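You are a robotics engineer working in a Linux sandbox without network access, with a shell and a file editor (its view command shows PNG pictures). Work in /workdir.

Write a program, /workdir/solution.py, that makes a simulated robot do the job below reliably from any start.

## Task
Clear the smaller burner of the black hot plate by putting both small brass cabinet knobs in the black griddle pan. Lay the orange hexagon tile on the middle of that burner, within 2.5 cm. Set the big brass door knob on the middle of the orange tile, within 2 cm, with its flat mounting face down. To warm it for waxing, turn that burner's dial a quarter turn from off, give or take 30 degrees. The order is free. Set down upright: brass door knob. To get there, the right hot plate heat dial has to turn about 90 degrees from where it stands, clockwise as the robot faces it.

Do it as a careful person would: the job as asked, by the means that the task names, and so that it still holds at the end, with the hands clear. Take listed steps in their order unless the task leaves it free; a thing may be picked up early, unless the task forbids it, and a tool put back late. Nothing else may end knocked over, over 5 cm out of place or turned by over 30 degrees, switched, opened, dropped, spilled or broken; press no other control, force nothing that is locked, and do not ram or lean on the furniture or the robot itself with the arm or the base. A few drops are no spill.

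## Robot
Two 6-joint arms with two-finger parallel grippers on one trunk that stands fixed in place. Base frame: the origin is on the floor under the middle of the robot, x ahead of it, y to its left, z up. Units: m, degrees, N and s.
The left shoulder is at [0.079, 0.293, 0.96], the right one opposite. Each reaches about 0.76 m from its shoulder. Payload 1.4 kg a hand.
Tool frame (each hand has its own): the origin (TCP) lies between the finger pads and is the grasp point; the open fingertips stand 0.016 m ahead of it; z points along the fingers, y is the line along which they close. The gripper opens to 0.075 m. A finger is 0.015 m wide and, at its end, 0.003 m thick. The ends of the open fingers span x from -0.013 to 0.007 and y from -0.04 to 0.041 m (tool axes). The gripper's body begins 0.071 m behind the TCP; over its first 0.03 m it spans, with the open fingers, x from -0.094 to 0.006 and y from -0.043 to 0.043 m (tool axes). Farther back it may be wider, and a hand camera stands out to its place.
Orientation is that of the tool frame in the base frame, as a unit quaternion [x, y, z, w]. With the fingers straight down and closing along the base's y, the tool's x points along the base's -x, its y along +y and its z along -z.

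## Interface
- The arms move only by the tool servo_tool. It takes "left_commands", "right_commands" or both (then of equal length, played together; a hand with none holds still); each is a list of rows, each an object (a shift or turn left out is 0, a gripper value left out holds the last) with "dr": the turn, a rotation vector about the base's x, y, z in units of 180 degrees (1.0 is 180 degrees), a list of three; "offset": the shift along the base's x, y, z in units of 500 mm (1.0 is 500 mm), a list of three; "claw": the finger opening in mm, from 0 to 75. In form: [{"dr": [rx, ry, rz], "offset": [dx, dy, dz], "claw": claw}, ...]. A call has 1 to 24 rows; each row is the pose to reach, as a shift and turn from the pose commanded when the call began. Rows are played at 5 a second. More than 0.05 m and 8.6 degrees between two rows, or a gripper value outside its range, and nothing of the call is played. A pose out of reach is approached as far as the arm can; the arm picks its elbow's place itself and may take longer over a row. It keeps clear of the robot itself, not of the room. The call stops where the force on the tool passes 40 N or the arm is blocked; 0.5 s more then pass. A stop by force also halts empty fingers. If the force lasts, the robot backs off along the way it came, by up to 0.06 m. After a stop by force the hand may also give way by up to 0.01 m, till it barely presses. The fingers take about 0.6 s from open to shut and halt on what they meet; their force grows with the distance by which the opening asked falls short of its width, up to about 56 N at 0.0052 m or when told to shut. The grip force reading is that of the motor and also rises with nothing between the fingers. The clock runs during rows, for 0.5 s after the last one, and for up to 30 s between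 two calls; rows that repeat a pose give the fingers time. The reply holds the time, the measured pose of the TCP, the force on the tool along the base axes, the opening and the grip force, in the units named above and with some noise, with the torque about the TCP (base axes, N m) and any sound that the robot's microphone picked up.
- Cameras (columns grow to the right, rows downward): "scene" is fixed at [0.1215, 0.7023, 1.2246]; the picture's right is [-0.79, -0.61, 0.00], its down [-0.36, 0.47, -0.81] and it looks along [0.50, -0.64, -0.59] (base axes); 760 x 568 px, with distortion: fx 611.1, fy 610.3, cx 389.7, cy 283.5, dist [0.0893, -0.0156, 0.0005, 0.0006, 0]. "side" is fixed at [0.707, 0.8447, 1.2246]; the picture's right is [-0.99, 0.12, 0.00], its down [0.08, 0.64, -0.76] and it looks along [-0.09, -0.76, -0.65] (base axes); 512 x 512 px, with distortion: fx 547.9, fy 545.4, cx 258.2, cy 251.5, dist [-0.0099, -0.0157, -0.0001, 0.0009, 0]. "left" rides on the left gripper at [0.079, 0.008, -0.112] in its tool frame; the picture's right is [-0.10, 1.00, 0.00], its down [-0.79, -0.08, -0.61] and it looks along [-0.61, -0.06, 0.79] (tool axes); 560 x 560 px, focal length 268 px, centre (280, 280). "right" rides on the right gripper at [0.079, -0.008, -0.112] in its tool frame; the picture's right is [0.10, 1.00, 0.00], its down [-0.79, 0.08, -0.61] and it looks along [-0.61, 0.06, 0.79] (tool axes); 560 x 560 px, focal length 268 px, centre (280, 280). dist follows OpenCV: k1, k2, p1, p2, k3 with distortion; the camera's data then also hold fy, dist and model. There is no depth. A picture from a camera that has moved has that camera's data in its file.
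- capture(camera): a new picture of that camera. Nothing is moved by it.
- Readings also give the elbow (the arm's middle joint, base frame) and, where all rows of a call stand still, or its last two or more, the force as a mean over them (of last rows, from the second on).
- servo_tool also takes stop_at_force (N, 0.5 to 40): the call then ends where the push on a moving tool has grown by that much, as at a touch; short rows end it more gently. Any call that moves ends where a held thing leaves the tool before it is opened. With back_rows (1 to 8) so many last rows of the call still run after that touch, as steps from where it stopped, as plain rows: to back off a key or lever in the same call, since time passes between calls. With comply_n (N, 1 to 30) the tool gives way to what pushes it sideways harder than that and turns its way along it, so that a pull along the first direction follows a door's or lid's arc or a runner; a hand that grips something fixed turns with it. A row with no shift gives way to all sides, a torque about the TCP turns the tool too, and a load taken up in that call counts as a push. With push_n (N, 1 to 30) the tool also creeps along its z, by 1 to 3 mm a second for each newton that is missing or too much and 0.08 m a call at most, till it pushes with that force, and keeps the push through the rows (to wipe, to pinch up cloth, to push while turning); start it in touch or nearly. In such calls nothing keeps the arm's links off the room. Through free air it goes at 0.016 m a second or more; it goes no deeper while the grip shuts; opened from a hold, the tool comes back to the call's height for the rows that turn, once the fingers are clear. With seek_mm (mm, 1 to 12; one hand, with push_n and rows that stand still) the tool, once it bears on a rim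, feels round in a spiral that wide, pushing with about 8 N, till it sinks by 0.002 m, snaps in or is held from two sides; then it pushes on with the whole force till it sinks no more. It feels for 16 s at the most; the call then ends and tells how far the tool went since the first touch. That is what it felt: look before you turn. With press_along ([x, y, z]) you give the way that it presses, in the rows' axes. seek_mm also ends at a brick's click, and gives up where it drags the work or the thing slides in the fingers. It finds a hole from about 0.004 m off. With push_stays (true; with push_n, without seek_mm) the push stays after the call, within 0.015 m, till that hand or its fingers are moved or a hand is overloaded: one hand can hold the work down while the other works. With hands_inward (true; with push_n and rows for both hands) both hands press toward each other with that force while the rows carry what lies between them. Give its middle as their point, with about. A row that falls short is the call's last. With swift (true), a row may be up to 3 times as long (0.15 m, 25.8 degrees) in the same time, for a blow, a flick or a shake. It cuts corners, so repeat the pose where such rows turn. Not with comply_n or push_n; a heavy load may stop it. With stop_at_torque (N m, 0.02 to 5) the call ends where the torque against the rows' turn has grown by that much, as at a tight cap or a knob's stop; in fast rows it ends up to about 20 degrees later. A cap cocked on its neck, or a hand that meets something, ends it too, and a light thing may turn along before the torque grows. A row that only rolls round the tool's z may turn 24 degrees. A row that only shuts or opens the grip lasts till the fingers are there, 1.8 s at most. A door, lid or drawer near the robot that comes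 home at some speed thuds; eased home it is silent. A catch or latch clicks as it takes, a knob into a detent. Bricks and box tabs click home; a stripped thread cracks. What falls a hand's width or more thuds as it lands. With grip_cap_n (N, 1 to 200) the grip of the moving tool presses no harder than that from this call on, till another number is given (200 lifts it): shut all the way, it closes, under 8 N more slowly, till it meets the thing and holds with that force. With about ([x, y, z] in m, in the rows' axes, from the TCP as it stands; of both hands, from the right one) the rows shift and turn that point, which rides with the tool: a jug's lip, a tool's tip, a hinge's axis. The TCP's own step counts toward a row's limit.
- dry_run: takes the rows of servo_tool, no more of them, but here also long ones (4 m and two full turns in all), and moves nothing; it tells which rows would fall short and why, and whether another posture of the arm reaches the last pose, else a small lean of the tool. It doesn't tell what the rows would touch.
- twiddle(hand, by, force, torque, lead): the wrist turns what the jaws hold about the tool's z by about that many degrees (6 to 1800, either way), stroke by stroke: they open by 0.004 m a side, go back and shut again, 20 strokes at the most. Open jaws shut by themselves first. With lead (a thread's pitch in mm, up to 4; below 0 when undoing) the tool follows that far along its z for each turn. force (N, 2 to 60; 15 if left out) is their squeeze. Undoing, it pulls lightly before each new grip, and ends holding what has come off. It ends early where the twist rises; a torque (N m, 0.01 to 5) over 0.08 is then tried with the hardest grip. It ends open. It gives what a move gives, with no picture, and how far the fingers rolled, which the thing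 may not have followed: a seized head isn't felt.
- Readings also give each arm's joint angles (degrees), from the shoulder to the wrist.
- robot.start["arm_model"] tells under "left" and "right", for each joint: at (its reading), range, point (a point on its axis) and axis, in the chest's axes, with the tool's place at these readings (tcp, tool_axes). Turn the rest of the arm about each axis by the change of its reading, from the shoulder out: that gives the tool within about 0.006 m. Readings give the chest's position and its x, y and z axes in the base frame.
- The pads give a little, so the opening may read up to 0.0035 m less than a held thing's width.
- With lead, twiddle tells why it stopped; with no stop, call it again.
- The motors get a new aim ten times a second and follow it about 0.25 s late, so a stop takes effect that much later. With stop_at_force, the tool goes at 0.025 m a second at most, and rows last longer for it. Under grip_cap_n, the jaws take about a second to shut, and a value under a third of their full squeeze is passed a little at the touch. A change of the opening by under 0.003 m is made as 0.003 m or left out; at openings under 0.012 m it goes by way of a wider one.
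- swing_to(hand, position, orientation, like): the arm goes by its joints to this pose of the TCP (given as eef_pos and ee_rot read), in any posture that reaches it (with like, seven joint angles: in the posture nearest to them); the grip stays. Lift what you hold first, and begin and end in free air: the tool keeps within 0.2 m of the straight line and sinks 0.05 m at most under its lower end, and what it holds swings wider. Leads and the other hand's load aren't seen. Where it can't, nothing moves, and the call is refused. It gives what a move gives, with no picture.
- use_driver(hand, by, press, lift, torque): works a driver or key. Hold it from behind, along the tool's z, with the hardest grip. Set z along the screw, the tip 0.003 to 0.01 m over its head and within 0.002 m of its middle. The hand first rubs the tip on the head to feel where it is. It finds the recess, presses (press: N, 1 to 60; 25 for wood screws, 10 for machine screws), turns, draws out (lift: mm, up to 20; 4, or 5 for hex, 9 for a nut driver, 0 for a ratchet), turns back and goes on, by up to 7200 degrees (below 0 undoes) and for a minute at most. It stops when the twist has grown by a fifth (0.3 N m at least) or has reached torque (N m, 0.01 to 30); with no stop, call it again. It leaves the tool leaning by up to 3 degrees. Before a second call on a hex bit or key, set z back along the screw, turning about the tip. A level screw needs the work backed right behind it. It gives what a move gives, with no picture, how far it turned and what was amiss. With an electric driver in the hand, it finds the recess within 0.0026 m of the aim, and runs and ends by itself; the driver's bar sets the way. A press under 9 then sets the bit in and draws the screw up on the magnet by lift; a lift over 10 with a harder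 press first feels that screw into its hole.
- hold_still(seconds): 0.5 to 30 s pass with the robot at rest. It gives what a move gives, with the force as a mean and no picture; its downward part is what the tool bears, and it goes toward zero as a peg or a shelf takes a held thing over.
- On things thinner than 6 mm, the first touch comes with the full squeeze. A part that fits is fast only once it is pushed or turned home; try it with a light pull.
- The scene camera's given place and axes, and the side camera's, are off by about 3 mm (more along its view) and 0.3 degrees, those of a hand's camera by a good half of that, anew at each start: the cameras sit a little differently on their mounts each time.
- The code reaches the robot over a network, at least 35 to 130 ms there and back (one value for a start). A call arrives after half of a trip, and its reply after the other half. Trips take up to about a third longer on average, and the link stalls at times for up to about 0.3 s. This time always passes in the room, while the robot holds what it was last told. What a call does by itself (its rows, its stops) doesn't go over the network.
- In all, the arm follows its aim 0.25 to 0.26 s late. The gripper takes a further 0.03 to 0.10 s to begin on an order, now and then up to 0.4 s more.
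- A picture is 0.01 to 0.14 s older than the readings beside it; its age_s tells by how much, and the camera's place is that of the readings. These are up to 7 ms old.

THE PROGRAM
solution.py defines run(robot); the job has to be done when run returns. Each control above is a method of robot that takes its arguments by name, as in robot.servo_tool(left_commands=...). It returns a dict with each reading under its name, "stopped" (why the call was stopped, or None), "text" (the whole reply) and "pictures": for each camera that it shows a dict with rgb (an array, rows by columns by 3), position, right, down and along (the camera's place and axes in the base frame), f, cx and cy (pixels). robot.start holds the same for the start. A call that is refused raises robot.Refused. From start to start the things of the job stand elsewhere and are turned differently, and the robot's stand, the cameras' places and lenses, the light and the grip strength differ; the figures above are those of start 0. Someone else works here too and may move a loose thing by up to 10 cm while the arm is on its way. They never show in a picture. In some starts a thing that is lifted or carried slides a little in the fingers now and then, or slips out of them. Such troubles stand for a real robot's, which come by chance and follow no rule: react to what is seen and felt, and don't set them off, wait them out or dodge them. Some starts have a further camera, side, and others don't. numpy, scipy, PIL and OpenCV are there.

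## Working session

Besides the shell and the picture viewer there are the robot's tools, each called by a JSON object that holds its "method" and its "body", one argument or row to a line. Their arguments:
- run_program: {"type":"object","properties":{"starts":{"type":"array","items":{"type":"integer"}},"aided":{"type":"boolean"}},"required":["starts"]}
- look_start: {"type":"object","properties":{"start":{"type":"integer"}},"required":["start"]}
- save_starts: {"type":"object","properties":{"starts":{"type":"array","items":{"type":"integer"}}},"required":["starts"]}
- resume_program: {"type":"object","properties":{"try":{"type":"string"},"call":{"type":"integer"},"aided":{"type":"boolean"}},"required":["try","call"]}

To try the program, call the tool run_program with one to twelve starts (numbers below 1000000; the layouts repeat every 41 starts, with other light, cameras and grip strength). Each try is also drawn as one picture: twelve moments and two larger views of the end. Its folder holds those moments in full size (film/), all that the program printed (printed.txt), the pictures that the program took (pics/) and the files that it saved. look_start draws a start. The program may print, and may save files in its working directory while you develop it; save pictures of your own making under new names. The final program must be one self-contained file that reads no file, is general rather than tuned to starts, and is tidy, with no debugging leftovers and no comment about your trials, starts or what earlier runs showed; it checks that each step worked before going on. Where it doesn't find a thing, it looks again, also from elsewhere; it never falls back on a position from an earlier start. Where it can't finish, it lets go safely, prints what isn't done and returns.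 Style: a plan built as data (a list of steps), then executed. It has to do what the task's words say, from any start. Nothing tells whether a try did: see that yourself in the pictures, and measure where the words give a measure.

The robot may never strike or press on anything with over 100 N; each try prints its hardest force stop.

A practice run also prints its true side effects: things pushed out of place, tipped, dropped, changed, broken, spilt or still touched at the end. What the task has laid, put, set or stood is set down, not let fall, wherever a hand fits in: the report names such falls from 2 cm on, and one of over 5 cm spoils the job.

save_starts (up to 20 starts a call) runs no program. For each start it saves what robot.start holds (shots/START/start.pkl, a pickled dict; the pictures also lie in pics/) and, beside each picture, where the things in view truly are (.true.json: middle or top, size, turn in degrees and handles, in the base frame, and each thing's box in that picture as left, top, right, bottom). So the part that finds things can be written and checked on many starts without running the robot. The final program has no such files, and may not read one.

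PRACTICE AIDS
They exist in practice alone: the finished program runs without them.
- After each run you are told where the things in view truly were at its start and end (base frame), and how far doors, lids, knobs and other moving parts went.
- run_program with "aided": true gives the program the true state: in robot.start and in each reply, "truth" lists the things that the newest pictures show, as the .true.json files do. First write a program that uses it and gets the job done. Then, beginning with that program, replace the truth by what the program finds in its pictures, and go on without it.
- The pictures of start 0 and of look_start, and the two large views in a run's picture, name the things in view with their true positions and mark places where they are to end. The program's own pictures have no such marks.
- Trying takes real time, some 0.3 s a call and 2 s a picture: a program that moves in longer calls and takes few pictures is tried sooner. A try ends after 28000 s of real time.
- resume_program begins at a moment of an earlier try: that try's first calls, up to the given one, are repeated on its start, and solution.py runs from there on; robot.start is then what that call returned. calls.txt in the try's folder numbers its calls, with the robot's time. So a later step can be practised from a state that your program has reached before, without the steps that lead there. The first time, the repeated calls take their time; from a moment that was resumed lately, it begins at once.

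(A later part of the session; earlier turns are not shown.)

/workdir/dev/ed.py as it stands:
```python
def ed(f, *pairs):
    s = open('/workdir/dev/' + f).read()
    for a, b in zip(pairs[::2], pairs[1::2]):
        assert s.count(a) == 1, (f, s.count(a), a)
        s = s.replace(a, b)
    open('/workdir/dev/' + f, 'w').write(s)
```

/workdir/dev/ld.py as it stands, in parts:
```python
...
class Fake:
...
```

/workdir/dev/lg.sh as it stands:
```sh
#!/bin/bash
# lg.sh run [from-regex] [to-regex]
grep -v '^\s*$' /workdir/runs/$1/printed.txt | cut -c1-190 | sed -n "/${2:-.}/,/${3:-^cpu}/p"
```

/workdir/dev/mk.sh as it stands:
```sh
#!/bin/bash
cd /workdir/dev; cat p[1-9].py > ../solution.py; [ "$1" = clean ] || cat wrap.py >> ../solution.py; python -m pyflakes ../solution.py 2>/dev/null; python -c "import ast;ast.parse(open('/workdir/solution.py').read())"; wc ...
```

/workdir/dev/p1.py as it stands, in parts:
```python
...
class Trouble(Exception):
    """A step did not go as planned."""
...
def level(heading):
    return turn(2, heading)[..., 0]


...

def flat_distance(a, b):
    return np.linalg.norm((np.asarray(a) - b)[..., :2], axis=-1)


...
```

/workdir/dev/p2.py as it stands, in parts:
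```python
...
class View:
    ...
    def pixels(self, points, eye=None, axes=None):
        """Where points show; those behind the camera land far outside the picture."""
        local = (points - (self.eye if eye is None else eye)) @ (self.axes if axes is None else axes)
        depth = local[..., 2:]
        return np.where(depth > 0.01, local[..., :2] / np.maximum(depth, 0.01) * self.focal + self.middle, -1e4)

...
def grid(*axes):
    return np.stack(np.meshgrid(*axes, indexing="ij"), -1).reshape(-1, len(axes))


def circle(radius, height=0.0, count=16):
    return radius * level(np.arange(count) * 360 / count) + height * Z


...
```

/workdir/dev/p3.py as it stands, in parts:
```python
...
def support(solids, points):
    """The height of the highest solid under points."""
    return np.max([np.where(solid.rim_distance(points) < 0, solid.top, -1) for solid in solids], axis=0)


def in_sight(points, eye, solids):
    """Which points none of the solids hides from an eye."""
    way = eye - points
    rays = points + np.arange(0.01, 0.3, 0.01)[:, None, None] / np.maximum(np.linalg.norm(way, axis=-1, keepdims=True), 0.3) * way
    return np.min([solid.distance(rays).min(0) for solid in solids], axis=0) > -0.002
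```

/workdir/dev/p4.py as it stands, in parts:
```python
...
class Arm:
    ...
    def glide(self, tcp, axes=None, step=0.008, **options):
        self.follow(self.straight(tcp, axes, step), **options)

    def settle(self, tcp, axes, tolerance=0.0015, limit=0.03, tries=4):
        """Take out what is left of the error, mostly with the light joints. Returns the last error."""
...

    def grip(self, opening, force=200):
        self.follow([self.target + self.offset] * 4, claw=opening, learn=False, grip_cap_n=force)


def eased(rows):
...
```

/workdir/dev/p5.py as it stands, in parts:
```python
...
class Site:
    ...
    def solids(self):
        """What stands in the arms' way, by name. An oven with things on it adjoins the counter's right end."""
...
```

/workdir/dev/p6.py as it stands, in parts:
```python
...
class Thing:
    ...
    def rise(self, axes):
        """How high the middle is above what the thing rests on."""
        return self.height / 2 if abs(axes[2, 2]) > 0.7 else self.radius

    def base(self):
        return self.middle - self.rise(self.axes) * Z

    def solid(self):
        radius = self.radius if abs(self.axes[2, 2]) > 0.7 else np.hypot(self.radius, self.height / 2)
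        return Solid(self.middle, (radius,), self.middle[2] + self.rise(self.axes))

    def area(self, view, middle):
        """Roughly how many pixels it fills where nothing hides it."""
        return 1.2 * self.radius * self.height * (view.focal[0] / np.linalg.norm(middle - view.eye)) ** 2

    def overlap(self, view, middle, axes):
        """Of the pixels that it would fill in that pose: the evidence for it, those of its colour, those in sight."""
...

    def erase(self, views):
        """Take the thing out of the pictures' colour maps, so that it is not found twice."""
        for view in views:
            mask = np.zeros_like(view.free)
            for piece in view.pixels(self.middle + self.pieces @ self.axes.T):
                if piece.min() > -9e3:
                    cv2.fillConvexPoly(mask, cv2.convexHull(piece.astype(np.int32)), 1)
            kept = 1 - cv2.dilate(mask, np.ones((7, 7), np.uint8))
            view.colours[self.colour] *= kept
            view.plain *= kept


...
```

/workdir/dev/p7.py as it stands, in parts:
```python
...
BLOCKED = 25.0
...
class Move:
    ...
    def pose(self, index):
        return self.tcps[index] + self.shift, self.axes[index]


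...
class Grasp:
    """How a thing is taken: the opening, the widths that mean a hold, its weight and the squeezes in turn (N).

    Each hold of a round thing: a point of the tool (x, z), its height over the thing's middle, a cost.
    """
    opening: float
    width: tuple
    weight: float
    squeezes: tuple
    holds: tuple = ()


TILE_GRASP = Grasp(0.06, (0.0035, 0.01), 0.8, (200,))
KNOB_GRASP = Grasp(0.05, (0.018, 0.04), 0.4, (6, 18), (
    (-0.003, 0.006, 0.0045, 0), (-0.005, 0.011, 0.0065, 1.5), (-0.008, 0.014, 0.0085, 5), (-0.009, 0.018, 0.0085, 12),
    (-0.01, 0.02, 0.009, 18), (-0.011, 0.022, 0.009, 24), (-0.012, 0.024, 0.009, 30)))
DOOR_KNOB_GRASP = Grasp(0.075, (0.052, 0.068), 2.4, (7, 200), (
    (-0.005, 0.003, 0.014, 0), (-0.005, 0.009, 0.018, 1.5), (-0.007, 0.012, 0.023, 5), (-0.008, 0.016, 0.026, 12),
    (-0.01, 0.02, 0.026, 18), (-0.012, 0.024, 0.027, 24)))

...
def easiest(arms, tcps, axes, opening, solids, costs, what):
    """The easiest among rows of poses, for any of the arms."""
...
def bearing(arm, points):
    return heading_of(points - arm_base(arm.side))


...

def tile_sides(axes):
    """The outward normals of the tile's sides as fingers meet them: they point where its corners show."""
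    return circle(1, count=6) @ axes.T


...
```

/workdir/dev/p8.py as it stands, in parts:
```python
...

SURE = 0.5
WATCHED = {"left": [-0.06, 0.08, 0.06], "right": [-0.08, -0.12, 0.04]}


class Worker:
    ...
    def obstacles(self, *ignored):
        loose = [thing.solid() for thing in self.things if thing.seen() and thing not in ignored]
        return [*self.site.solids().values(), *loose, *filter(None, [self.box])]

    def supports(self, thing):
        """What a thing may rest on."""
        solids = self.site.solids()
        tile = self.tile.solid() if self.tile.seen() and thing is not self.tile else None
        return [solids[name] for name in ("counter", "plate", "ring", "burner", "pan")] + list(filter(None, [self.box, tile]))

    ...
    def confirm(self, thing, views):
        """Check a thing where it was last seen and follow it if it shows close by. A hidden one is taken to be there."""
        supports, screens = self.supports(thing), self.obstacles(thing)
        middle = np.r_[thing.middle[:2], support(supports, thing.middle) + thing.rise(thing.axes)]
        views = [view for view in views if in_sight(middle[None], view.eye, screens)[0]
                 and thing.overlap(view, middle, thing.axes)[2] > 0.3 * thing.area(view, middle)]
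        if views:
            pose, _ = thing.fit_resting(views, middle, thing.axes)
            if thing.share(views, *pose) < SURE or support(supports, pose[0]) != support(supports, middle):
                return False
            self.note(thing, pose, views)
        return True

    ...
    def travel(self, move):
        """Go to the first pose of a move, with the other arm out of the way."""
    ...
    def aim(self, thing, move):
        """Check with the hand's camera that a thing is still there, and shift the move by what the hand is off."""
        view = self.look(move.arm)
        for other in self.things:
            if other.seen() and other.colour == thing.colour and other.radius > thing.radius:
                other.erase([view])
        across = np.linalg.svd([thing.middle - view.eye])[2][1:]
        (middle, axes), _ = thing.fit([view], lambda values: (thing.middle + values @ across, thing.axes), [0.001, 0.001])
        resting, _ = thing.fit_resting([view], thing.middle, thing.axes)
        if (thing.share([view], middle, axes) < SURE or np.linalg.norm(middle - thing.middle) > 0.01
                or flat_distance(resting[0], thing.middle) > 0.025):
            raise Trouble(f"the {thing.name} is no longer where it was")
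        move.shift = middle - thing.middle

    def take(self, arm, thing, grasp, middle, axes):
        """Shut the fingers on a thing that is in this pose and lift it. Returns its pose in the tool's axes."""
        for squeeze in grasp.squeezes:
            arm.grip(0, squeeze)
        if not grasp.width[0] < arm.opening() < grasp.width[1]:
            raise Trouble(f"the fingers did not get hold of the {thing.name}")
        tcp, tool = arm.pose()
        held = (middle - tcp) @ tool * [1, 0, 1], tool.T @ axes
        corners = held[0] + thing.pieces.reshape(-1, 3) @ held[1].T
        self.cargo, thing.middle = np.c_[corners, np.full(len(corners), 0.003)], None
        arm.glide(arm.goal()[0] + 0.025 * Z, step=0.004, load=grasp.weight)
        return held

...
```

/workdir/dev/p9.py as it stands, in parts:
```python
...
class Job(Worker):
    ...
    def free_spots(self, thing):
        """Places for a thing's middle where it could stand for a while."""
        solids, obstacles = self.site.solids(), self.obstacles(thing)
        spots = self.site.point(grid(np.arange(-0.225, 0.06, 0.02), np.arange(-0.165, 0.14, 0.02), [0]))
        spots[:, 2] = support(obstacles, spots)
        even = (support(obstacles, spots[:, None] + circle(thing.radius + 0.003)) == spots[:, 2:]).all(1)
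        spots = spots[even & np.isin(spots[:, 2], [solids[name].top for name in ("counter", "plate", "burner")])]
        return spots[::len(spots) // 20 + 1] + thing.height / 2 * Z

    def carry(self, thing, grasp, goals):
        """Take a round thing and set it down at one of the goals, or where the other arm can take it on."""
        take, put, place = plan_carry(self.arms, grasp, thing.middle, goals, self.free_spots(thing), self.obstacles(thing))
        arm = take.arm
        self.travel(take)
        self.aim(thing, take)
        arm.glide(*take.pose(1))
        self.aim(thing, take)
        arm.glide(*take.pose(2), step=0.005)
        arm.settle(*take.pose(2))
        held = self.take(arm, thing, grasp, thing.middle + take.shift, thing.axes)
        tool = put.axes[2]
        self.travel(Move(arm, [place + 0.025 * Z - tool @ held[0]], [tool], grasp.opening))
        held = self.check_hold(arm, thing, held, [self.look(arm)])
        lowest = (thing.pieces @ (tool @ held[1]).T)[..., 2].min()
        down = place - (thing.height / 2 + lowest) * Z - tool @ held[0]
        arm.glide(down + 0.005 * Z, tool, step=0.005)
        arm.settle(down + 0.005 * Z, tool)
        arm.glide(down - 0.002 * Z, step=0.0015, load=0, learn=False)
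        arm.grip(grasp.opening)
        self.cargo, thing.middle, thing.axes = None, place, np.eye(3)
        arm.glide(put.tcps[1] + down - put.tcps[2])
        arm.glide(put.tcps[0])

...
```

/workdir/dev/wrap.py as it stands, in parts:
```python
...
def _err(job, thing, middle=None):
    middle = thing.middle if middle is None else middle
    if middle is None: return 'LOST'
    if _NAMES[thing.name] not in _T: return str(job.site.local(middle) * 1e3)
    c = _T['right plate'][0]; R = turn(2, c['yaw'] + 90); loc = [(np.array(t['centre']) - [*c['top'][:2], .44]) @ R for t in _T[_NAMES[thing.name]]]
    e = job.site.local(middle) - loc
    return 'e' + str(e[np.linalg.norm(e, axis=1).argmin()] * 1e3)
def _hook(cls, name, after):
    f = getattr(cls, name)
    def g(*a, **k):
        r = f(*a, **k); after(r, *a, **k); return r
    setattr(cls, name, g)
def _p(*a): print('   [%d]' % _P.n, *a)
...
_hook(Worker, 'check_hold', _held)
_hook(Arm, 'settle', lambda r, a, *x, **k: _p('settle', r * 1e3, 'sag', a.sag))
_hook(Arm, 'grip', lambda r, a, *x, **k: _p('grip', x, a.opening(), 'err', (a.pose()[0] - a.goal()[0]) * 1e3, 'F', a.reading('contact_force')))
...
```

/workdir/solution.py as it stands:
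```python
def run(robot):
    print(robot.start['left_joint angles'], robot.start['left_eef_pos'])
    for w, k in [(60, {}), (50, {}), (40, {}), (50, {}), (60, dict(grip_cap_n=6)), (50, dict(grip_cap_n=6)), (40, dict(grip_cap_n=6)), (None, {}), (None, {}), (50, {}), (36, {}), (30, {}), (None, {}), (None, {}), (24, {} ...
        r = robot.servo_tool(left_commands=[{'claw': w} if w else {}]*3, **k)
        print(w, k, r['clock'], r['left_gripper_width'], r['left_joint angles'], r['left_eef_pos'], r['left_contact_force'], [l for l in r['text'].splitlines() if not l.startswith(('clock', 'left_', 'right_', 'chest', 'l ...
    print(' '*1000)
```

```bash
cd /workdir/runs; for d in 024* 025* 026*; do echo $d $(grep -h -o 'grip (0, [0-9]*) [0-9.]*' $d/printed.txt | sed 's/grip (0, //; s/) /:/'); done; /workdir/dev/lg.sh 026_start1 'door knob upright' | head -30
```

```text
024_start3
025_start1
025_start20
025_start3
025_start36
026_start1 6:0.032 18:0.0287 6:0.0274 18:0.0274 6:0.0314 18:0.029 200:0.0063 7:0.0 200:0.0
026_start18 6:0.0273 18:0.0273 6:0.0319 18:0.0288 6:0.0275 18:0.0273 6:0.0286 18:0.0284 200:0.0064 7:0.0616 200:0.0612
026_start20 6:0.031 18:0.0274 6:0.0 18:0.0 6:0.0246 18:0.0
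026_start9 6:0.0274 18:0.0273 6:0.0314 18:0.0277 200:0.0059 7:0.0609 200:0.0603
Next: the door knob upright on the tile's middle
   [122] travel left c12.4 h-18 p44 i0 err [ 1.1 -0.7  2.2]
   [123] aim door knob e[-0.5 -0.8  0. ] shift [-0.2  1.5 -0.9] off [ 1.1  0.5 -0.7  0.2  0.7  1.4]
   [125] aim door knob e[-0.5 -0.8 -0. ] shift [0.7 1.4 0.3] off [ 1.2  0.4 -0.7  0.2  0.7  1.3]
   [127] settle [-0.3  0.7 -0. ] sag [-0.1 -0.1  0.  -0.1 -0.1  0.1]
   [128] grip (0, 7) 0.0 err [-6.3  1.5 -7.5] F [-1.4, 0.0, 0.9]
   [129] grip (0, 200) 0.0 err [-6.3  1.5 -7.5] F [-1.1, 0.3, 0.1]
Trouble: the fingers did not get hold of the door knob
   [132] travel left c0.0 h-5 p80 i322 err [ 0.2 -2.3  1.5]
      [133] TRUE brass door knob [0.666, 0.09, 0.472] -84.0 0
   [133] update 0.58 True [ 1.1  0.5 -0.4 -0.6  0.1  1.5]
   [135] observe ['left', 'scene', 'side'] tile e[ 0.4 -0.6  0.5] door e[-0.3 -1.9  0. ] firs e[ 2.3  0.8 -0. ] seco e[ 1.8  1.5 -0. ]
Next: the door knob upright on the tile's middle
Trouble: no arm can carry it there
   [136] grip (0.075,) 0.0749 err [-0.8 -1.2  1.4] F [1.6, -0.4, -1.2]
   [137] travel left c0.0 h-5 p80 i322 err [-0.6  0.6  1.1]
   [138] update 0.57 True [ 1.1  0.5 -0.1 -1.  -0.   1.5]
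   [140] observe ['left', 'scene', 'side'] tile e[ 0.4 -0.6  0.5] door e[-0.7 -1.5  0. ] firs e[ 1.9  1.1 -0. ] seco e[ 1.8  1.5 -0. ]
Next: the door knob upright on the tile's middle
Trouble: no arm can carry it there
   [141] grip (0.075,) 0.0749 err [-0.1  0.4  1.4] F [-0.8, -0.3, -1.9]
   [142] travel left c0.0 h-5 p80 i322 err [1.6 0.1 1.6]
   [143] update 0.57 True [ 0.9  0.4  0.  -1.1 -0.1  1.3]
   [145] observe ['left', 'scene', 'side'] tile e[ 0.4 -0.6  0.5] door e[-0.3 -1.8  0. ] firs e[ 1.6  0.8 -0. ] seco e[ 1.8  1.5 -0. ]
Next: the door knob upright on the tile's middle
Trouble: no arm can carry it there
   [146] grip (0.075,) 0.0749 err [2.2 0.3 2. ] F [-1.2, 0.4, -1.9]
   [147] travel left c0.0 h-5 p80 i322 err [ 1.7 -0.3  2. ]
   [148] update 0.59 True [ 0.9  0.4  0.1 -1.2 -0.2  1.3]
   [150] observe ['left', 'scene', 'side'] tile e[ 0.4 -0.6  0.5] door e[-0.3 -1.8  0. ] firs e[ 1.9  1.1 -0. ] seco e[ 1.5  1.9 -0. ]
```

```bash
cd /workdir/dev; cat > /tmp/e.py <<'E'
from ed import ed
ed('p3.py', '''def in_sight(points''', '''def even(solids, spots, radius):
    """Whether the support is at one height for that far round each spot."""
    return (support(solids, spots[:, None] + circle(radius)) == support(solids, spots)[:, None]).all(1)


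def in_sight(points''')
ed('p4.py', '''    def grip(self, opening, force=200):
''', '''    def grip(self, opening, force=200):
        """Move the fingers alone. The joints lose their lead, as they would creep on after it."""
        self.sense = np.zeros(6)
''')
ed('p7.py', '''the widths that mean a hold, its weight and the squeezes in turn (N).''', '''the widths that mean a hold, its weight and the squeeze (N).''',
'''    squeezes: tuple
''', '''    squeeze: float
''',
'''0.8, (200,))''', '''0.8, 200)''',
'''0.4, (6, 18), (
    (-0.003, 0.006, 0.0045, 0), (-0.005, 0.011, 0.0065, 1.5), (-0.008, 0.014, 0.0085, 5), (-0.009, 0.018, 0.0085, 12),
    (-0.01, 0.02, 0.009, 18), (-0.011, 0.022, 0.009, 24), (-0.012, 0.024, 0.009, 30)))''', '''0.4, 18, (
    (-0.003, 0.006, 0.0045, 0), (-0.005, 0.011, 0.0065, 1.5), (-0.003, 0.014, 0.0095, 8), (-0.004, 0.017, 0.01, 12),
    (-0.005, 0.02, 0.01, 18), (-0.006, 0.023, 0.01, 24), (-0.007, 0.026, 0.01, 30)))''',
'''2.4, (7, 200), (
    (-0.005, 0.003, 0.014, 0), (-0.005, 0.009, 0.018, 1.5), (-0.007, 0.012, 0.023, 5), (-0.008, 0.016, 0.026, 12),
    (-0.01, 0.02, 0.026, 18), (-0.012, 0.024, 0.027, 24)))''', '''2.4, 200, (
    (-0.005, 0.003, 0.014, 0), (-0.005, 0.009, 0.018, 1.5), (-0.005, 0.012, 0.024, 8), (-0.004, 0.016, 0.028, 12),
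    (-0.005, 0.02, 0.029, 18), (-0.007, 0.025, 0.029, 24), (-0.009, 0.03, 0.029, 30)))''',
'''def tile_sides(axes):''', '''def plan_drag(arm, thing, opening, solids):
    """A move that draws a pinched thing a little nearer. Its poses: drawn and eased up, down again, backed off, lifted."""
    turned, distance = grid(np.arange(-45, 46, 15), [0.01, 0.016, 0.022]).T
    slides = -distance[:, None] * level(bearing(arm, thing.middle) + turned)
    spots, (tcp, axes) = thing.middle + slides, arm.pose()
    costs = (turned / 45) ** 2 + (distance.max() - distance) / 0.004 + 10 * ~even(solids, spots, thing.radius + 0.002)
    costs += BLOCKED * (support(solids, spots) != support(solids, thing.middle))
    tcps = tcp + slides[:, None] + np.outer([0.004, 0, 0.005, 0.06], Z) - np.outer([0, 0, 0.035, 0.035], axes[:, 2])
    move = easiest([arm], tcps, np.broadcast_to(axes, (len(tcps), 1, 3, 3)), opening, solids, costs, f"draw the {thing.name} nearer")
    return replace(move, slide=slides[move.index])


def tile_sides(axes):''')
ed('p8.py', '''    def take(self, arm, thing, grasp, middle, axes):
        """Shut the fingers on a thing that is in this pose and lift it. Returns its pose in the tool's axes."""
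        for squeeze in grasp.squeezes:
            arm.grip(0, squeeze)
        if not grasp.width[0] < arm.opening() < grasp.width[1]:
            raise Trouble(f"the fingers did not get hold of the {thing.name}")
''', '''    def pinch(self, thing, grasp, move):
        """Go to a round thing and close on it lightly and by small steps, so that the fingers don't knock it away."""
        arm = move.arm
        self.travel(move)
        self.aim(thing, move)
        arm.glide(*move.pose(1))
        self.aim(thing, move)
        arm.glide(*move.pose(2), step=0.005)
        for opening in np.arange(2 * thing.radius + 0.006, grasp.width[0] - 0.005, -0.004):
            if opening > 2 * thing.radius:
                arm.settle(*move.pose(2))
            arm.grip(opening, LIGHT_SQUEEZE)
            if arm.opening() > opening + 0.003:
                return
        raise Trouble(f"the fingers did not meet the {thing.name}")

    def drag(self, arm, thing, grasp):
        """Draw a thing that the fingertips barely reach a little nearer, and let go of it."""
        move = plan_drag(arm, thing, grasp.opening, self.obstacles(thing))
        arm.glide(*move.pose(0), step=0.002, load=grasp.weight)
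        arm.glide(*move.pose(1), step=0.002, load=0, learn=False)
        thing.middle = thing.middle + move.slide
        arm.grip(grasp.opening)
        arm.glide(*move.pose(2))
        arm.glide(*move.pose(3))

    def take(self, arm, thing, grasp, middle, axes):
        """Shut the fingers on a thing that is in this pose and lift it. Returns its pose in the tool's axes."""
        arm.grip(0, grasp.squeeze)
        if not grasp.width[0] < arm.opening() < grasp.width[1]:
            raise Trouble(f"the fingers did not get hold of the {thing.name}")
''', '''SURE = 0.5
''', '''SURE = 0.5
LIGHT_SQUEEZE, PAD_GIVE = 6.5, 0.0035
''')
ed('p9.py', '''        even = (support(obstacles, spots[:, None] + circle(thing.radius + 0.003)) == spots[:, 2:]).all(1)
        spots = spots[even & np.isin(spots[:, 2], [solids[name].top for name in ("counter", "plate", "burner")])]
''', '''        spots = spots[np.isin(spots[:, 2], [solids[name].top for name in ("counter", "plate", "burner")])]
        spots = spots[even(obstacles, spots, thing.radius + 0.003)]
''', '''        """Take a round thing and set it down at one of the goals, or where the other arm can take it on."""
''', '''        """Set a round thing down at one of the goals or where the other arm can take it on; if far off, just nearer."""
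''', '''        self.travel(take)
        self.aim(thing, take)
        arm.glide(*take.pose(1))
        self.aim(thing, take)
        arm.glide(*take.pose(2), step=0.005)
        arm.settle(*take.pose(2))
''', '''        self.pinch(thing, grasp, take)
        by_its_edge = arm.opening() < 2 * thing.radius - PAD_GIVE
        if take.cost > (0.5 if by_its_edge else 4):
            return self.drag(arm, thing, grasp)
''')
ed('wrap.py', '''_hook(Arm, 'settle',''', '''_hook(Worker, 'drag', lambda r, j, a, t, g: _p('dragged', t.name, _err(j, t)))
_hook(Arm, 'settle',''')
E
python /tmp/e.py; ./mk.sh; cat ld.py | head -40
```

```text
1722 ../solution.py
import glob,os
exec(''.join(open(f'/workdir/dev/p{k}.py').read() for k in range(1,10) if os.path.exists(f'/workdir/dev/p{k}.py')))
from util import start,truth,frame,save
import time,sys
np.set_printoptions(precision=1,suppress=True,linewidth=220)
class Fake:
    def __init__(s,n,side=True):
        s.start=start(n)
        if not side: s.start['pictures'].pop('side',0)
    def capture(s,camera): return s.start
def show(site,v,k=1.0,extra=None):
    im=cv2.resize((255*(v.rgb/255.)**.6*(.6+.4*v.free[...,None])).astype(np.uint8),None,fx=k,fy=k,interpolation=cv2.INTER_CUBIC)
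    P=site.tracer([v])(v,site.values[None])[0,:,:2]
    for u in P[v.sample(v.free,P)>0]: cv2.circle(im,tuple(((u+.5)*k).astype(int)),1,(0,255,0),-1)
    if extra is not None:
        for u in v.pixels(extra): cv2.circle(im,tuple(((u+.5)*k).astype(int)),1,(255,0,255),-1)
    return im[::-1,::-1] if v.camera in SIDES else im
def mont(ims,cols,h=400,name='c1.png'):
    ims=[cv2.resize(i,(int(i.shape[1]*h/i.shape[0]),h),interpolation=cv2.INTER_AREA) for i in ims]
    rows=[np.hstack(ims[i:i+cols]) for i in range(0,len(ims),cols)]; W=max(r.shape[1] for r in rows)
    save(name,np.vstack([np.pad(r,((0,0),(0,W-r.shape[1]),(0,0))) for r in rows]))Traceback (most recent call last):
  File "/tmp/e.py", line 1, in <module>
    from ed import ed
ModuleNotFoundError: No module named 'ed'
```

{"method": "run_program", "body": {
  "starts": [20,1,21],
  "aided": true
}}

```text
start 20: the program ran to its end; ended at 219 s after 98 calls; force stops 0; side effects: none; picture: runs/032_start20/film.png
truly, at the start (base frame, m): cabinet knob middle [0.64, 0.08, 0.527], turned 180.0 degrees; griddle pan middle [0.736, 0.267, 0.537], turned -30.0 degrees; cabinet knob middle [0.7, 0.1, 0.527], turned 180.0 degrees; hexagon floor tile middle [0.55, -0.17, 0.493], turned 180.0 degrees; right plate top [0.69, 0.065, 0.515], turned -90.0 degrees; brass door knob middle [0.687, -0.189, 0.472], turned -136.0 degrees; right hot plate heat dial middle [0.549, 0.065, 0.479], turned to 210.0 degrees (shut 210.0, open 0.0); soda cup middle [0.58, -0.425, 0.815], turned 180.0 degrees; finish nail box middle [0.55, -0.17, 0.465], turned 180.0 degrees; left hot plate heat dial middle [0.549, 0.315, 0.479], turned to 210.0 degrees (shut 210.0, open 0.0); hot plate middle [0.685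, 0.19, 0.477], turned -90.0 degrees; takeout box middle [0.75, -0.46, 0.77], turned -90.0 degrees
truly, at the end (base frame, m): cabinet knob middle [0.668, 0.269, 0.532], turned -160.0 degrees; griddle pan middle [0.736, 0.267, 0.537], turned -30.0 degrees; cabinet knob middle [0.707, 0.095, 0.527], turned -176.0 degrees; hexagon floor tile middle [0.55, -0.17, 0.493], turned 180.0 degrees; right plate top [0.69, 0.065, 0.515], turned -90.0 degrees; brass door knob middle [0.687, -0.189, 0.472], turned -136.0 degrees; right hot plate heat dial middle [0.549, 0.065, 0.479], turned to 210.0 degrees (shut 210.0, open 0.0); soda cup middle [0.58, -0.425, 0.815], turned 180.0 degrees
truly, parts that move: right hot plate heat dial turns from 210 (shut) to 0 (open) degrees: 210 at the start, 210 to 210 on the way, 210 at the end; left hot plate heat dial turns from 210 (shut) to 0 (open) degrees: 210 at the start, 210 to 210 on the way, 210 at the end

start 1: the program ran to its end; ended at 317 s after 150 calls; force stops 0; side effects: none; picture: runs/032_start1/film.png
truly, at the start (base frame, m): cabinet knob middle [0.467, 0.226, 0.527], turned -135.0 degrees; griddle pan middle [0.402, 0.426, 0.537], turned 15.0 degrees; cabinet knob middle [0.495, 0.283, 0.527], turned -135.0 degrees; hexagon floor tile middle [0.58, -0.014, 0.493], turned -135.0 degrees; right plate top [0.513, 0.251, 0.515], turned -45.0 degrees; brass door knob middle [0.655, 0.095, 0.472], turned -87.0 degrees; right hot plate heat dial middle [0.413, 0.151, 0.479], turned to 210.0 degrees (shut 210.0, open 0.0); left hot plate heat dial middle [0.236, 0.328, 0.479], turned to 210.0 degrees (shut 210.0, open 0.0); hot plate middle [0.421, 0.336, 0.477], turned -45.0 degrees
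truly, at the end (base frame, m): cabinet knob middle [0.376, 0.407, 0.532], turned -99.0 degrees; griddle pan middle [0.402, 0.426, 0.537], turned 15.0 degrees; cabinet knob middle [0.372, 0.462, 0.532], turned -98.0 degrees; hexagon floor tile middle [0.517, 0.252, 0.518], turned -91.0 degrees; right plate top [0.513, 0.251, 0.515], turned -45.0 degrees; brass door knob middle [0.671, 0.089, 0.472], turned -80.0 degrees; right hot plate heat dial middle [0.413, 0.151, 0.479], turned to 210.0 degrees (shut 210.0, open 0.0)
truly, parts that move: right hot plate heat dial turns from 210 (shut) to 0 (open) degrees: 210 at the start, 210 to 210 on the way, 210 at the end; left hot plate heat dial turns from 210 (shut) to 0 (open) degrees: 210 at the start, 210 to 210 on the way, 210 at the end; microwave door turns from 0 (shut) to 100 (open) degrees: 0 at the start, 0 to 0 on the way, 0 at the end; microwave turntable turns from 0 (shut) to 90 (open) degrees: 0 at the start, 0 to 0 on the way, 0 at the end

start 21: the program ran to its end; ended at 352 s after 167 calls; force stops 0; side effects: none; picture: runs/032_start21/film.png
truly, at the start (base frame, m): cabinet knob middle [0.59, -0.02, 0.527], turned 180.0 degrees; griddle pan middle [0.686, 0.167, 0.537], turned -30.0 degrees; cabinet knob middle [0.65, 0.0, 0.527], turned 180.0 degrees; hexagon floor tile middle [0.5, -0.27, 0.493], turned 180.0 degrees; right plate top [0.64, -0.035, 0.515], turned -90.0 degrees; brass door knob middle [0.594, -0.27, 0.472], turned -1.0 degrees; right hot plate heat dial middle [0.499, -0.035, 0.479], turned to 210.0 degrees (shut 210.0, open 0.0); soda cup middle [0.53, -0.525, 0.815], turned 180.0 degrees; finish nail box middle [0.5, -0.27, 0.465], turned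 180.0 degrees; left hot plate heat dial middle [0.499, 0.215, 0.479], turned to 210.0 degrees (shut 210.0, open 0.0); takeout box middle [0.7, -0.56, 0.77], turned -90.0 degrees; hot plate middle [0.635, 0.09, 0.477], turned -90.0 degrees
truly, at the end (base frame, m): cabinet knob middle [0.619, 0.166, 0.532], turned -163.0 degrees; griddle pan middle [0.686, 0.167, 0.537], turned -30.0 degrees; cabinet knob middle [0.59, 0.201, 0.532], turned -169.0 degrees; hexagon floor tile middle [0.646, -0.033, 0.518], turned -124.0 degrees; right plate top [0.64, -0.035, 0.515], turned -90.0 degrees; brass door knob middle [0.594, -0.27, 0.472], turned -1.0 degrees; right hot plate heat dial middle [0.499, -0.035, 0.479], turned to 210.0 degrees (shut 210.0, open 0.0); soda cup middle [0.53, -0.525, 0.815], turned 180.0 degrees
truly, parts that move: right hot plate heat dial turns from 210 (shut) to 0 (open) degrees: 210 at the start, 210 to 210 on the way, 210 at the end; left hot plate heat dial turns from 210 (shut) to 0 (open) degrees: 210 at the start, 210 to 210 on the way, 210 at the end; microwave door turns from 0 (shut) to 100 (open) degrees: 0 at the start, 0 to 0 on the way, 0 at the end
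```

```bash
cd /workdir/dev; export PYTHONPATH=/workdir/dev; python /tmp/e.py && ./mk.sh; ./lg.sh 032_start21 'door knob upright' | head -30;  ./lg.sh 032_start21 | grep -E 'Next|Trouble'
```

```text
1766 ../solution.py
Next: the door knob upright on the tile's middle
   [88] travel right c0.1 h3 p44 i0 err [0.3 0.6 0.3]
   [89] aim door knob e[-0.9  3.7  0.1] shift [ 0.1 -5.5 -0.5] off [-0.6  0.7 -0.1  1.6 -0.5 -1.8]
Trouble: the door knob is no longer where it was
   [92] grip (0.075,) 0.075 err [2.5 0.7 1.2] F [-1.6, 0.6, 1.9]
   [95] travel right c0.0 h16 p70 i312 err [ 0.7 -0.2  0.8]
   [96] update 0.62 True [-0.5  0.6 -0.1  1.5  0.2 -1.8]
   [98] observe ['right', 'scene', 'side'] tile e[0.6 0.3 0.5] door e[0.2 1.3 0. ] firs e[ 1.   1.6 -0. ] seco e[ 0.7  0.7 -0. ]
Next: the door knob upright on the tile's middle
   [99] travel right c0.2 h18 p44 i0 err [ 0.1 -0.7 -0.1]
   [100] aim door knob e[0.2 1.2 0. ] shift [-0.6 -2.1 -1.8] off [-0.4  0.7 -0.1  1.6  0.1 -1.8]
Trouble: the door knob is no longer where it was
   [103] grip (0.075,) 0.075 err [ 1.8 -0.4  0.4] F [0.5, 0.1, 1.9]
   [106] travel right c0.0 h16 p70 i312 err [0.1 0.3 0.8]
   [107] update 0.61 True [-0.4  0.7 -0.1  1.4  0.3 -1.7]
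   [109] observe ['right', 'scene', 'side'] tile e[ 0.8 -0.2  0.5] door e[-0.2  1.3  0. ] firs e[ 1.1  1.6 -0. ] seco e[ 0.8  0.8 -0. ]
Next: the door knob upright on the tile's middle
   [110] travel right c0.1 h3 p44 i0 err [-1.   1.7 -0.1]
   [111] aim door knob e[-0.1  1.3  0. ] shift [-0.8 -2.  -1.2] off [-0.2  0.7 -0.1  1.5  0.1 -1.7]
Trouble: the door knob is no longer where it was
   [114] grip (0.075,) 0.075 err [-0.1 -1.6 -0.4] F [-3.4, 0.3, 3.0]
   [117] travel right c0.0 h16 p70 i312 err [ 1.4 -0.1  0.6]
   [118] update 0.61 True [-0.4  0.7 -0.   1.4  0.3 -1.7]
   [120] observe ['right', 'scene', 'side'] tile e[ 0.8 -0.2  0.5] door e[-0.1  0.8  0. ] firs e[ 0.6  1.1 -0. ] seco e[ 0.9  0.7 -0. ]
Next: the door knob upright on the tile's middle
   [121] travel right c0.1 h3 p44 i0 err [-1.9  0.7 -1.6]
   [122] aim door knob e[0.  0.7 0. ] shift [-1.1 -1.5 -1.7] off [-0.2  0.7 -0.   1.5  0.1 -1.6]
Trouble: the door knob is no longer where it was
   [125] grip (0.075,) 0.075 err [ 0.6 -0.2 -0.2] F [-0.6, 1.1, 3.5]
   [128] travel right c0.0 h16 p70 i312 err [ 0.1  0.1 -0.4]
Next: one cabinet knob in the pan
Next: both cabinet knobs in the pan
Next: the tile drawn over an edge
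Next: the tile on the burner
Next: the door knob upright on the tile's middle
Trouble: the door knob is no longer where it was
Next: the door knob upright on the tile's middle
Trouble: the door knob is no longer where it was
Next: the door knob upright on the tile's middle
Trouble: the door knob is no longer where it was
Next: the door knob upright on the tile's middle
Trouble: the door knob is no longer where it was
Next: the door knob upright on the tile's middle
Trouble: the door knob is no longer where it was
Next: the door knob upright on the tile's middle
Trouble: the door knob is no longer where it was
Next: the door knob upright on the tile's middle
Trouble: the door knob is no longer where it was
```

View /workdir/runs/032_start21/film.png

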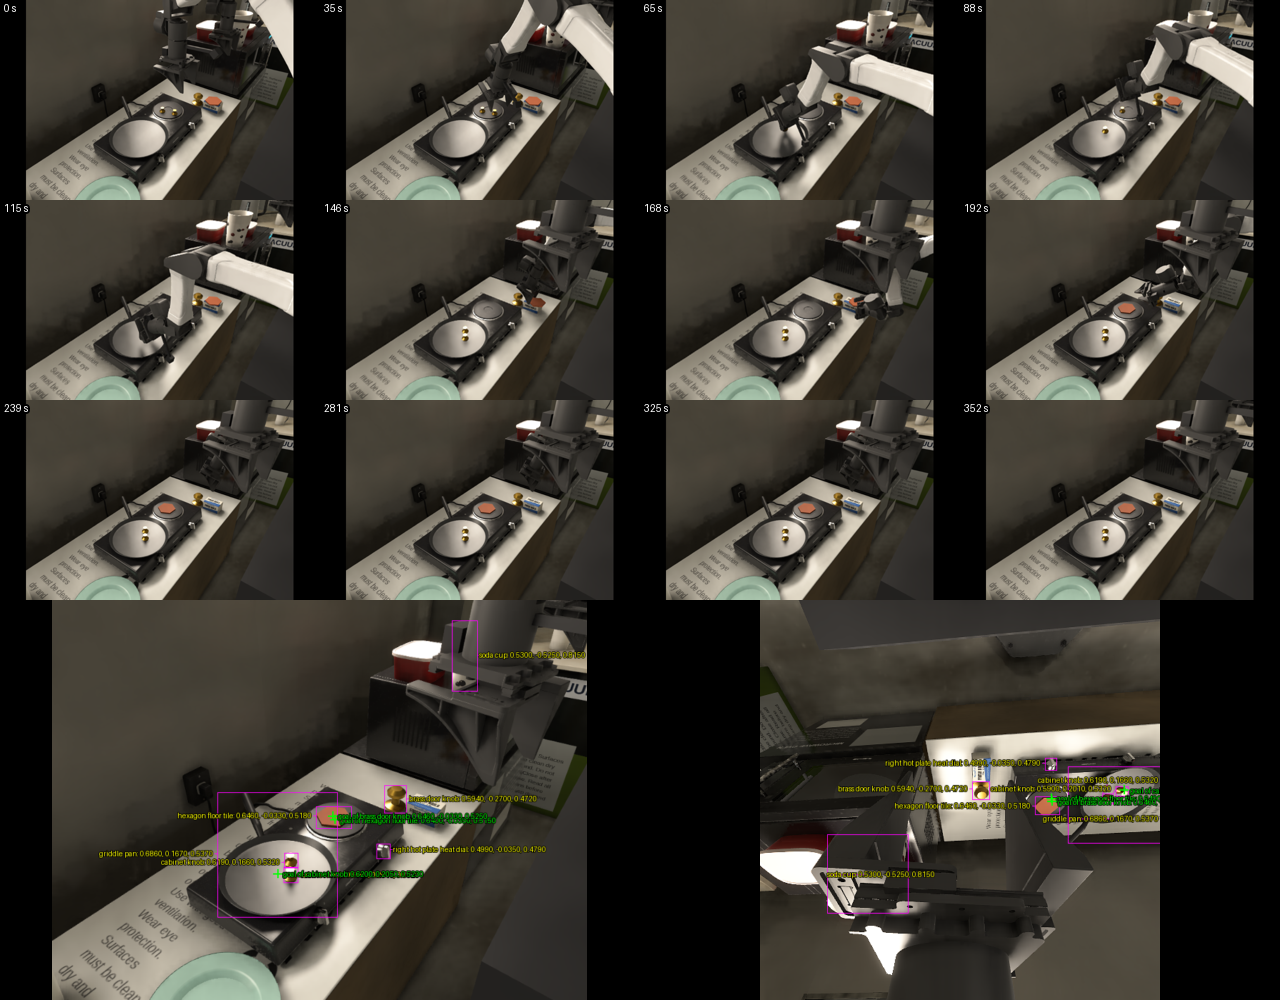

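```bash
cd /workdir/runs/032_start21; python -c "
import cv2,numpy as np
cv2.imwrite('/workdir/dev/c1.png',np.hstack([cv2.resize(cv2.imread(f),(600,600)) for f in ('v089.jpg','v091.jpg')]))"
```

```text
(no output)
```

View /workdir/dev/c1.png

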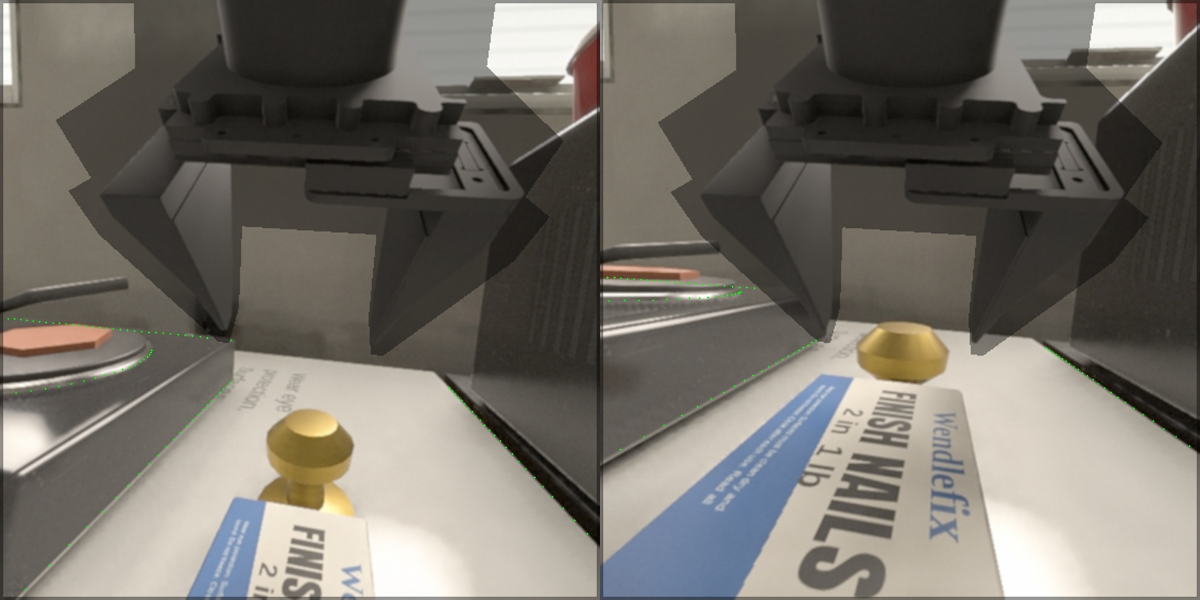

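```bash
cd /workdir/dev; cat > /tmp/e.py <<'E'
from ed import ed
ed('p6.py', '''    def erase(self, views):''', '''    def screen(self, view, solids):
        """Leave those pixels out of a picture in which one of the solids stands before the thing."""
        size = np.hypot(self.radius, self.height / 2) + 0.01
        points = self.middle + grid(*[np.linspace(-size, size, 41)] * 2) @ square_to(self.middle - view.eye)
        hidden = ~in_sight(points, view.eye, [solid for solid in solids if solid.top > self.base()[2] + 0.004])
        reach = 1 + 0.08 * size * view.focal[0] / np.linalg.norm(self.middle - view.eye)
        for pixel in view.pixels(points[hidden]):
            cv2.circle(view.plain, np.int32(pixel), int(reach), 0, -1)

    def erase(self, views):''')
ed('p1.py', '''def flat_distance(a, b):''', '''def square_to(vector):
    """Two unit vectors at right angles to a vector and to each other."""
    return np.linalg.svd([vector])[2][1:]


def flat_distance(a, b):''')
ed('p8.py', '''        supports, screens = self.supports(thing), self.obstacles(thing)
        middle = np.r_[thing.middle[:2], support(supports, thing.middle) + thing.rise(thing.axes)]
        views = [view for view in views if in_sight(middle[None], view.eye, screens)[0]
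                 and thing.overlap(view, middle, thing.axes)[2] > 0.3 * thing.area(view, middle)]
''', '''        supports = self.supports(thing)
        middle = np.r_[thing.middle[:2], support(supports, thing.middle) + thing.rise(thing.axes)]
        for view in views:
            thing.screen(view, self.obstacles(thing))
        views = [view for view in views if thing.overlap(view, middle, thing.axes)[2] > 0.4 * thing.area(view, middle)]
''', '''        across = np.linalg.svd([thing.middle - view.eye])[2][1:]
''', '''        thing.screen(view, self.obstacles(thing))
        across = square_to(thing.middle - view.eye)
''')
E
python /tmp/e.py && ./mk.sh; python - <<'E'
from ld import *
r=Fake(21); j=Job(r); v=j.site.view('scene', r.start); print(v.plain.dtype, v.plain.flags['C_CONTIGUOUS'])
cv2.circle(v.plain, np.int32([10.2,-10000]), 3, 0, -1)
E
```

```text
float32 TrueTraceback (most recent call last):
  File "/tmp/e.py", line 1, in <module>
    from ed import ed
ModuleNotFoundError: No module named 'ed'
```

{"method": "run_program", "body": {
  "starts": [20,1,21],
  "aided": true
}}

```text
start 20: the program ran to its end; ended at 313 s after 159 calls; force stops 0; side effects: none; picture: runs/033_start20/film.png
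truly, at the start (base frame, m): cabinet knob middle [0.64, 0.08, 0.527], turned 180.0 degrees; griddle pan middle [0.736, 0.267, 0.537], turned -30.0 degrees; cabinet knob middle [0.7, 0.1, 0.527], turned 180.0 degrees; hexagon floor tile middle [0.55, -0.17, 0.493], turned 180.0 degrees; right plate top [0.69, 0.065, 0.515], turned -90.0 degrees; brass door knob middle [0.687, -0.189, 0.472], turned -136.0 degrees; right hot plate heat dial middle [0.549, 0.065, 0.479], turned to 210.0 degrees (shut 210.0, open 0.0); soda cup middle [0.58, -0.425, 0.815], turned 180.0 degrees; finish nail box middle [0.55, -0.17, 0.465], turned 180.0 degrees; left hot plate heat dial middle [0.549, 0.315, 0.479], turned to 210.0 degrees (shut 210.0, open 0.0); hot plate middle [0.685, 0.19, 0.477], turned -90.0 degrees; takeout box middle [0.75, -0.46, 0.77], turned -90.0 degrees
truly, at the end (base frame, m): cabinet knob middle [0.671, 0.266, 0.532], turned -161.0 degrees; griddle pan middle [0.736, 0.267, 0.537], turned -30.0 degrees; cabinet knob middle [0.707, 0.09, 0.527], turned -171.0 degrees; hexagon floor tile middle [0.55, -0.17, 0.493], turned 180.0 degrees; right plate top [0.69, 0.065, 0.515], turned -90.0 degrees; brass door knob middle [0.687, -0.189, 0.472], turned -136.0 degrees; right hot plate heat dial middle [0.549, 0.065, 0.479], turned to 210.0 degrees (shut 210.0, open 0.0); soda cup middle [0.58, -0.425, 0.815], turned 180.0 degrees
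truly, parts that move: right hot plate heat dial turns from 210 (shut) to 0 (open) degrees: 210 at the start, 210 to 210 on the way, 210 at the end; left hot plate heat dial turns from 210 (shut) to 0 (open) degrees: 210 at the start, 210 to 210 on the way, 210 at the end

start 1: the program ran to its end; ended at 405 s after 183 calls; force stops 0; side effects: none; picture: runs/033_start1/film.png
truly, at the start (base frame, m): cabinet knob middle [0.467, 0.226, 0.527], turned -135.0 degrees; griddle pan middle [0.402, 0.426, 0.537], turned 15.0 degrees; cabinet knob middle [0.495, 0.283, 0.527], turned -135.0 degrees; hexagon floor tile middle [0.58, -0.014, 0.493], turned -135.0 degrees; right plate top [0.513, 0.251, 0.515], turned -45.0 degrees; brass door knob middle [0.655, 0.095, 0.472], turned -87.0 degrees; right hot plate heat dial middle [0.413, 0.151, 0.479], turned to 210.0 degrees (shut 210.0, open 0.0); left hot plate heat dial middle [0.236, 0.328, 0.479], turned to 210.0 degrees (shut 210.0, open 0.0); hot plate middle [0.421, 0.336, 0.477], turned -45.0 degrees
truly, at the end (base frame, m): cabinet knob middle [0.377, 0.407, 0.532], turned -101.0 degrees; griddle pan middle [0.402, 0.426, 0.537], turned 15.0 degrees; cabinet knob middle [0.376, 0.465, 0.532], turned -106.0 degrees; hexagon floor tile middle [0.522, 0.248, 0.518], turned -90.0 degrees; right plate top [0.513, 0.251, 0.515], turned -45.0 degrees; brass door knob middle [0.631, 0.102, 0.472], turned -87.0 degrees; right hot plate heat dial middle [0.413, 0.151, 0.479], turned to 210.0 degrees (shut 210.0, open 0.0)
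truly, parts that move: right hot plate heat dial turns from 210 (shut) to 0 (open) degrees: 210 at the start, 210 to 210 on the way, 210 at the end; left hot plate heat dial turns from 210 (shut) to 0 (open) degrees: 210 at the start, 210 to 210 on the way, 210 at the end; microwave door turns from 0 (shut) to 100 (open) degrees: 0 at the start, 0 to 0 on the way, 0 at the end; microwave turntable turns from 0 (shut) to 90 (open) degrees: 0 at the start, 0 to 0 on the way, 0 at the end

start 21: the program ran to its end; ended at 445 s after 213 calls; force stops 0; side effects: none; picture: runs/033_start21/film.png
truly, at the start (base frame, m): cabinet knob middle [0.59, -0.02, 0.527], turned 180.0 degrees; griddle pan middle [0.686, 0.167, 0.537], turned -30.0 degrees; cabinet knob middle [0.65, 0.0, 0.527], turned 180.0 degrees; hexagon floor tile middle [0.5, -0.27, 0.493], turned 180.0 degrees; right plate top [0.64, -0.035, 0.515], turned -90.0 degrees; brass door knob middle [0.594, -0.27, 0.472], turned -1.0 degrees; right hot plate heat dial middle [0.499, -0.035, 0.479], turned to 210.0 degrees (shut 210.0, open 0.0); soda cup middle [0.53, -0.525, 0.815], turned 180.0 degrees; finish nail box middle [0.5, -0.27, 0.465], turned 180.0 degrees; left hot plate heat dial middle [0.499, 0.215, 0.479], turned to 210.0 degrees (shut 210.0, open 0.0); takeout box middle [0.7, -0.56, 0.77], turned -90.0 degrees; hot plate middle [0.635, 0.09, 0.477], turned -90.0 degrees
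truly, at the end (base frame, m): cabinet knob middle [0.62, 0.167, 0.532], turned -163.0 degrees; griddle pan middle [0.686, 0.167, 0.537], turned -30.0 degrees; cabinet knob middle [0.586, 0.203, 0.532], turned -168.0 degrees; hexagon floor tile middle [0.646, -0.032, 0.518], turned -125.0 degrees; right plate top [0.64, -0.035, 0.515], turned -90.0 degrees; brass door knob middle [0.594, -0.27, 0.472], turned -1.0 degrees; right hot plate heat dial middle [0.499, -0.035, 0.479], turned to 210.0 degrees (shut 210.0, open 0.0); soda cup middle [0.53, -0.525, 0.815], turned 180.0 degrees
truly, parts that move: right hot plate heat dial turns from 210 (shut) to 0 (open) degrees: 210 at the start, 210 to 210 on the way, 210 at the end; left hot plate heat dial turns from 210 (shut) to 0 (open) degrees: 210 at the start, 210 to 210 on the way, 210 at the end; microwave door turns from 0 (shut) to 100 (open) degrees: 0 at the start, 0 to 0 on the way, 0 at the end
```

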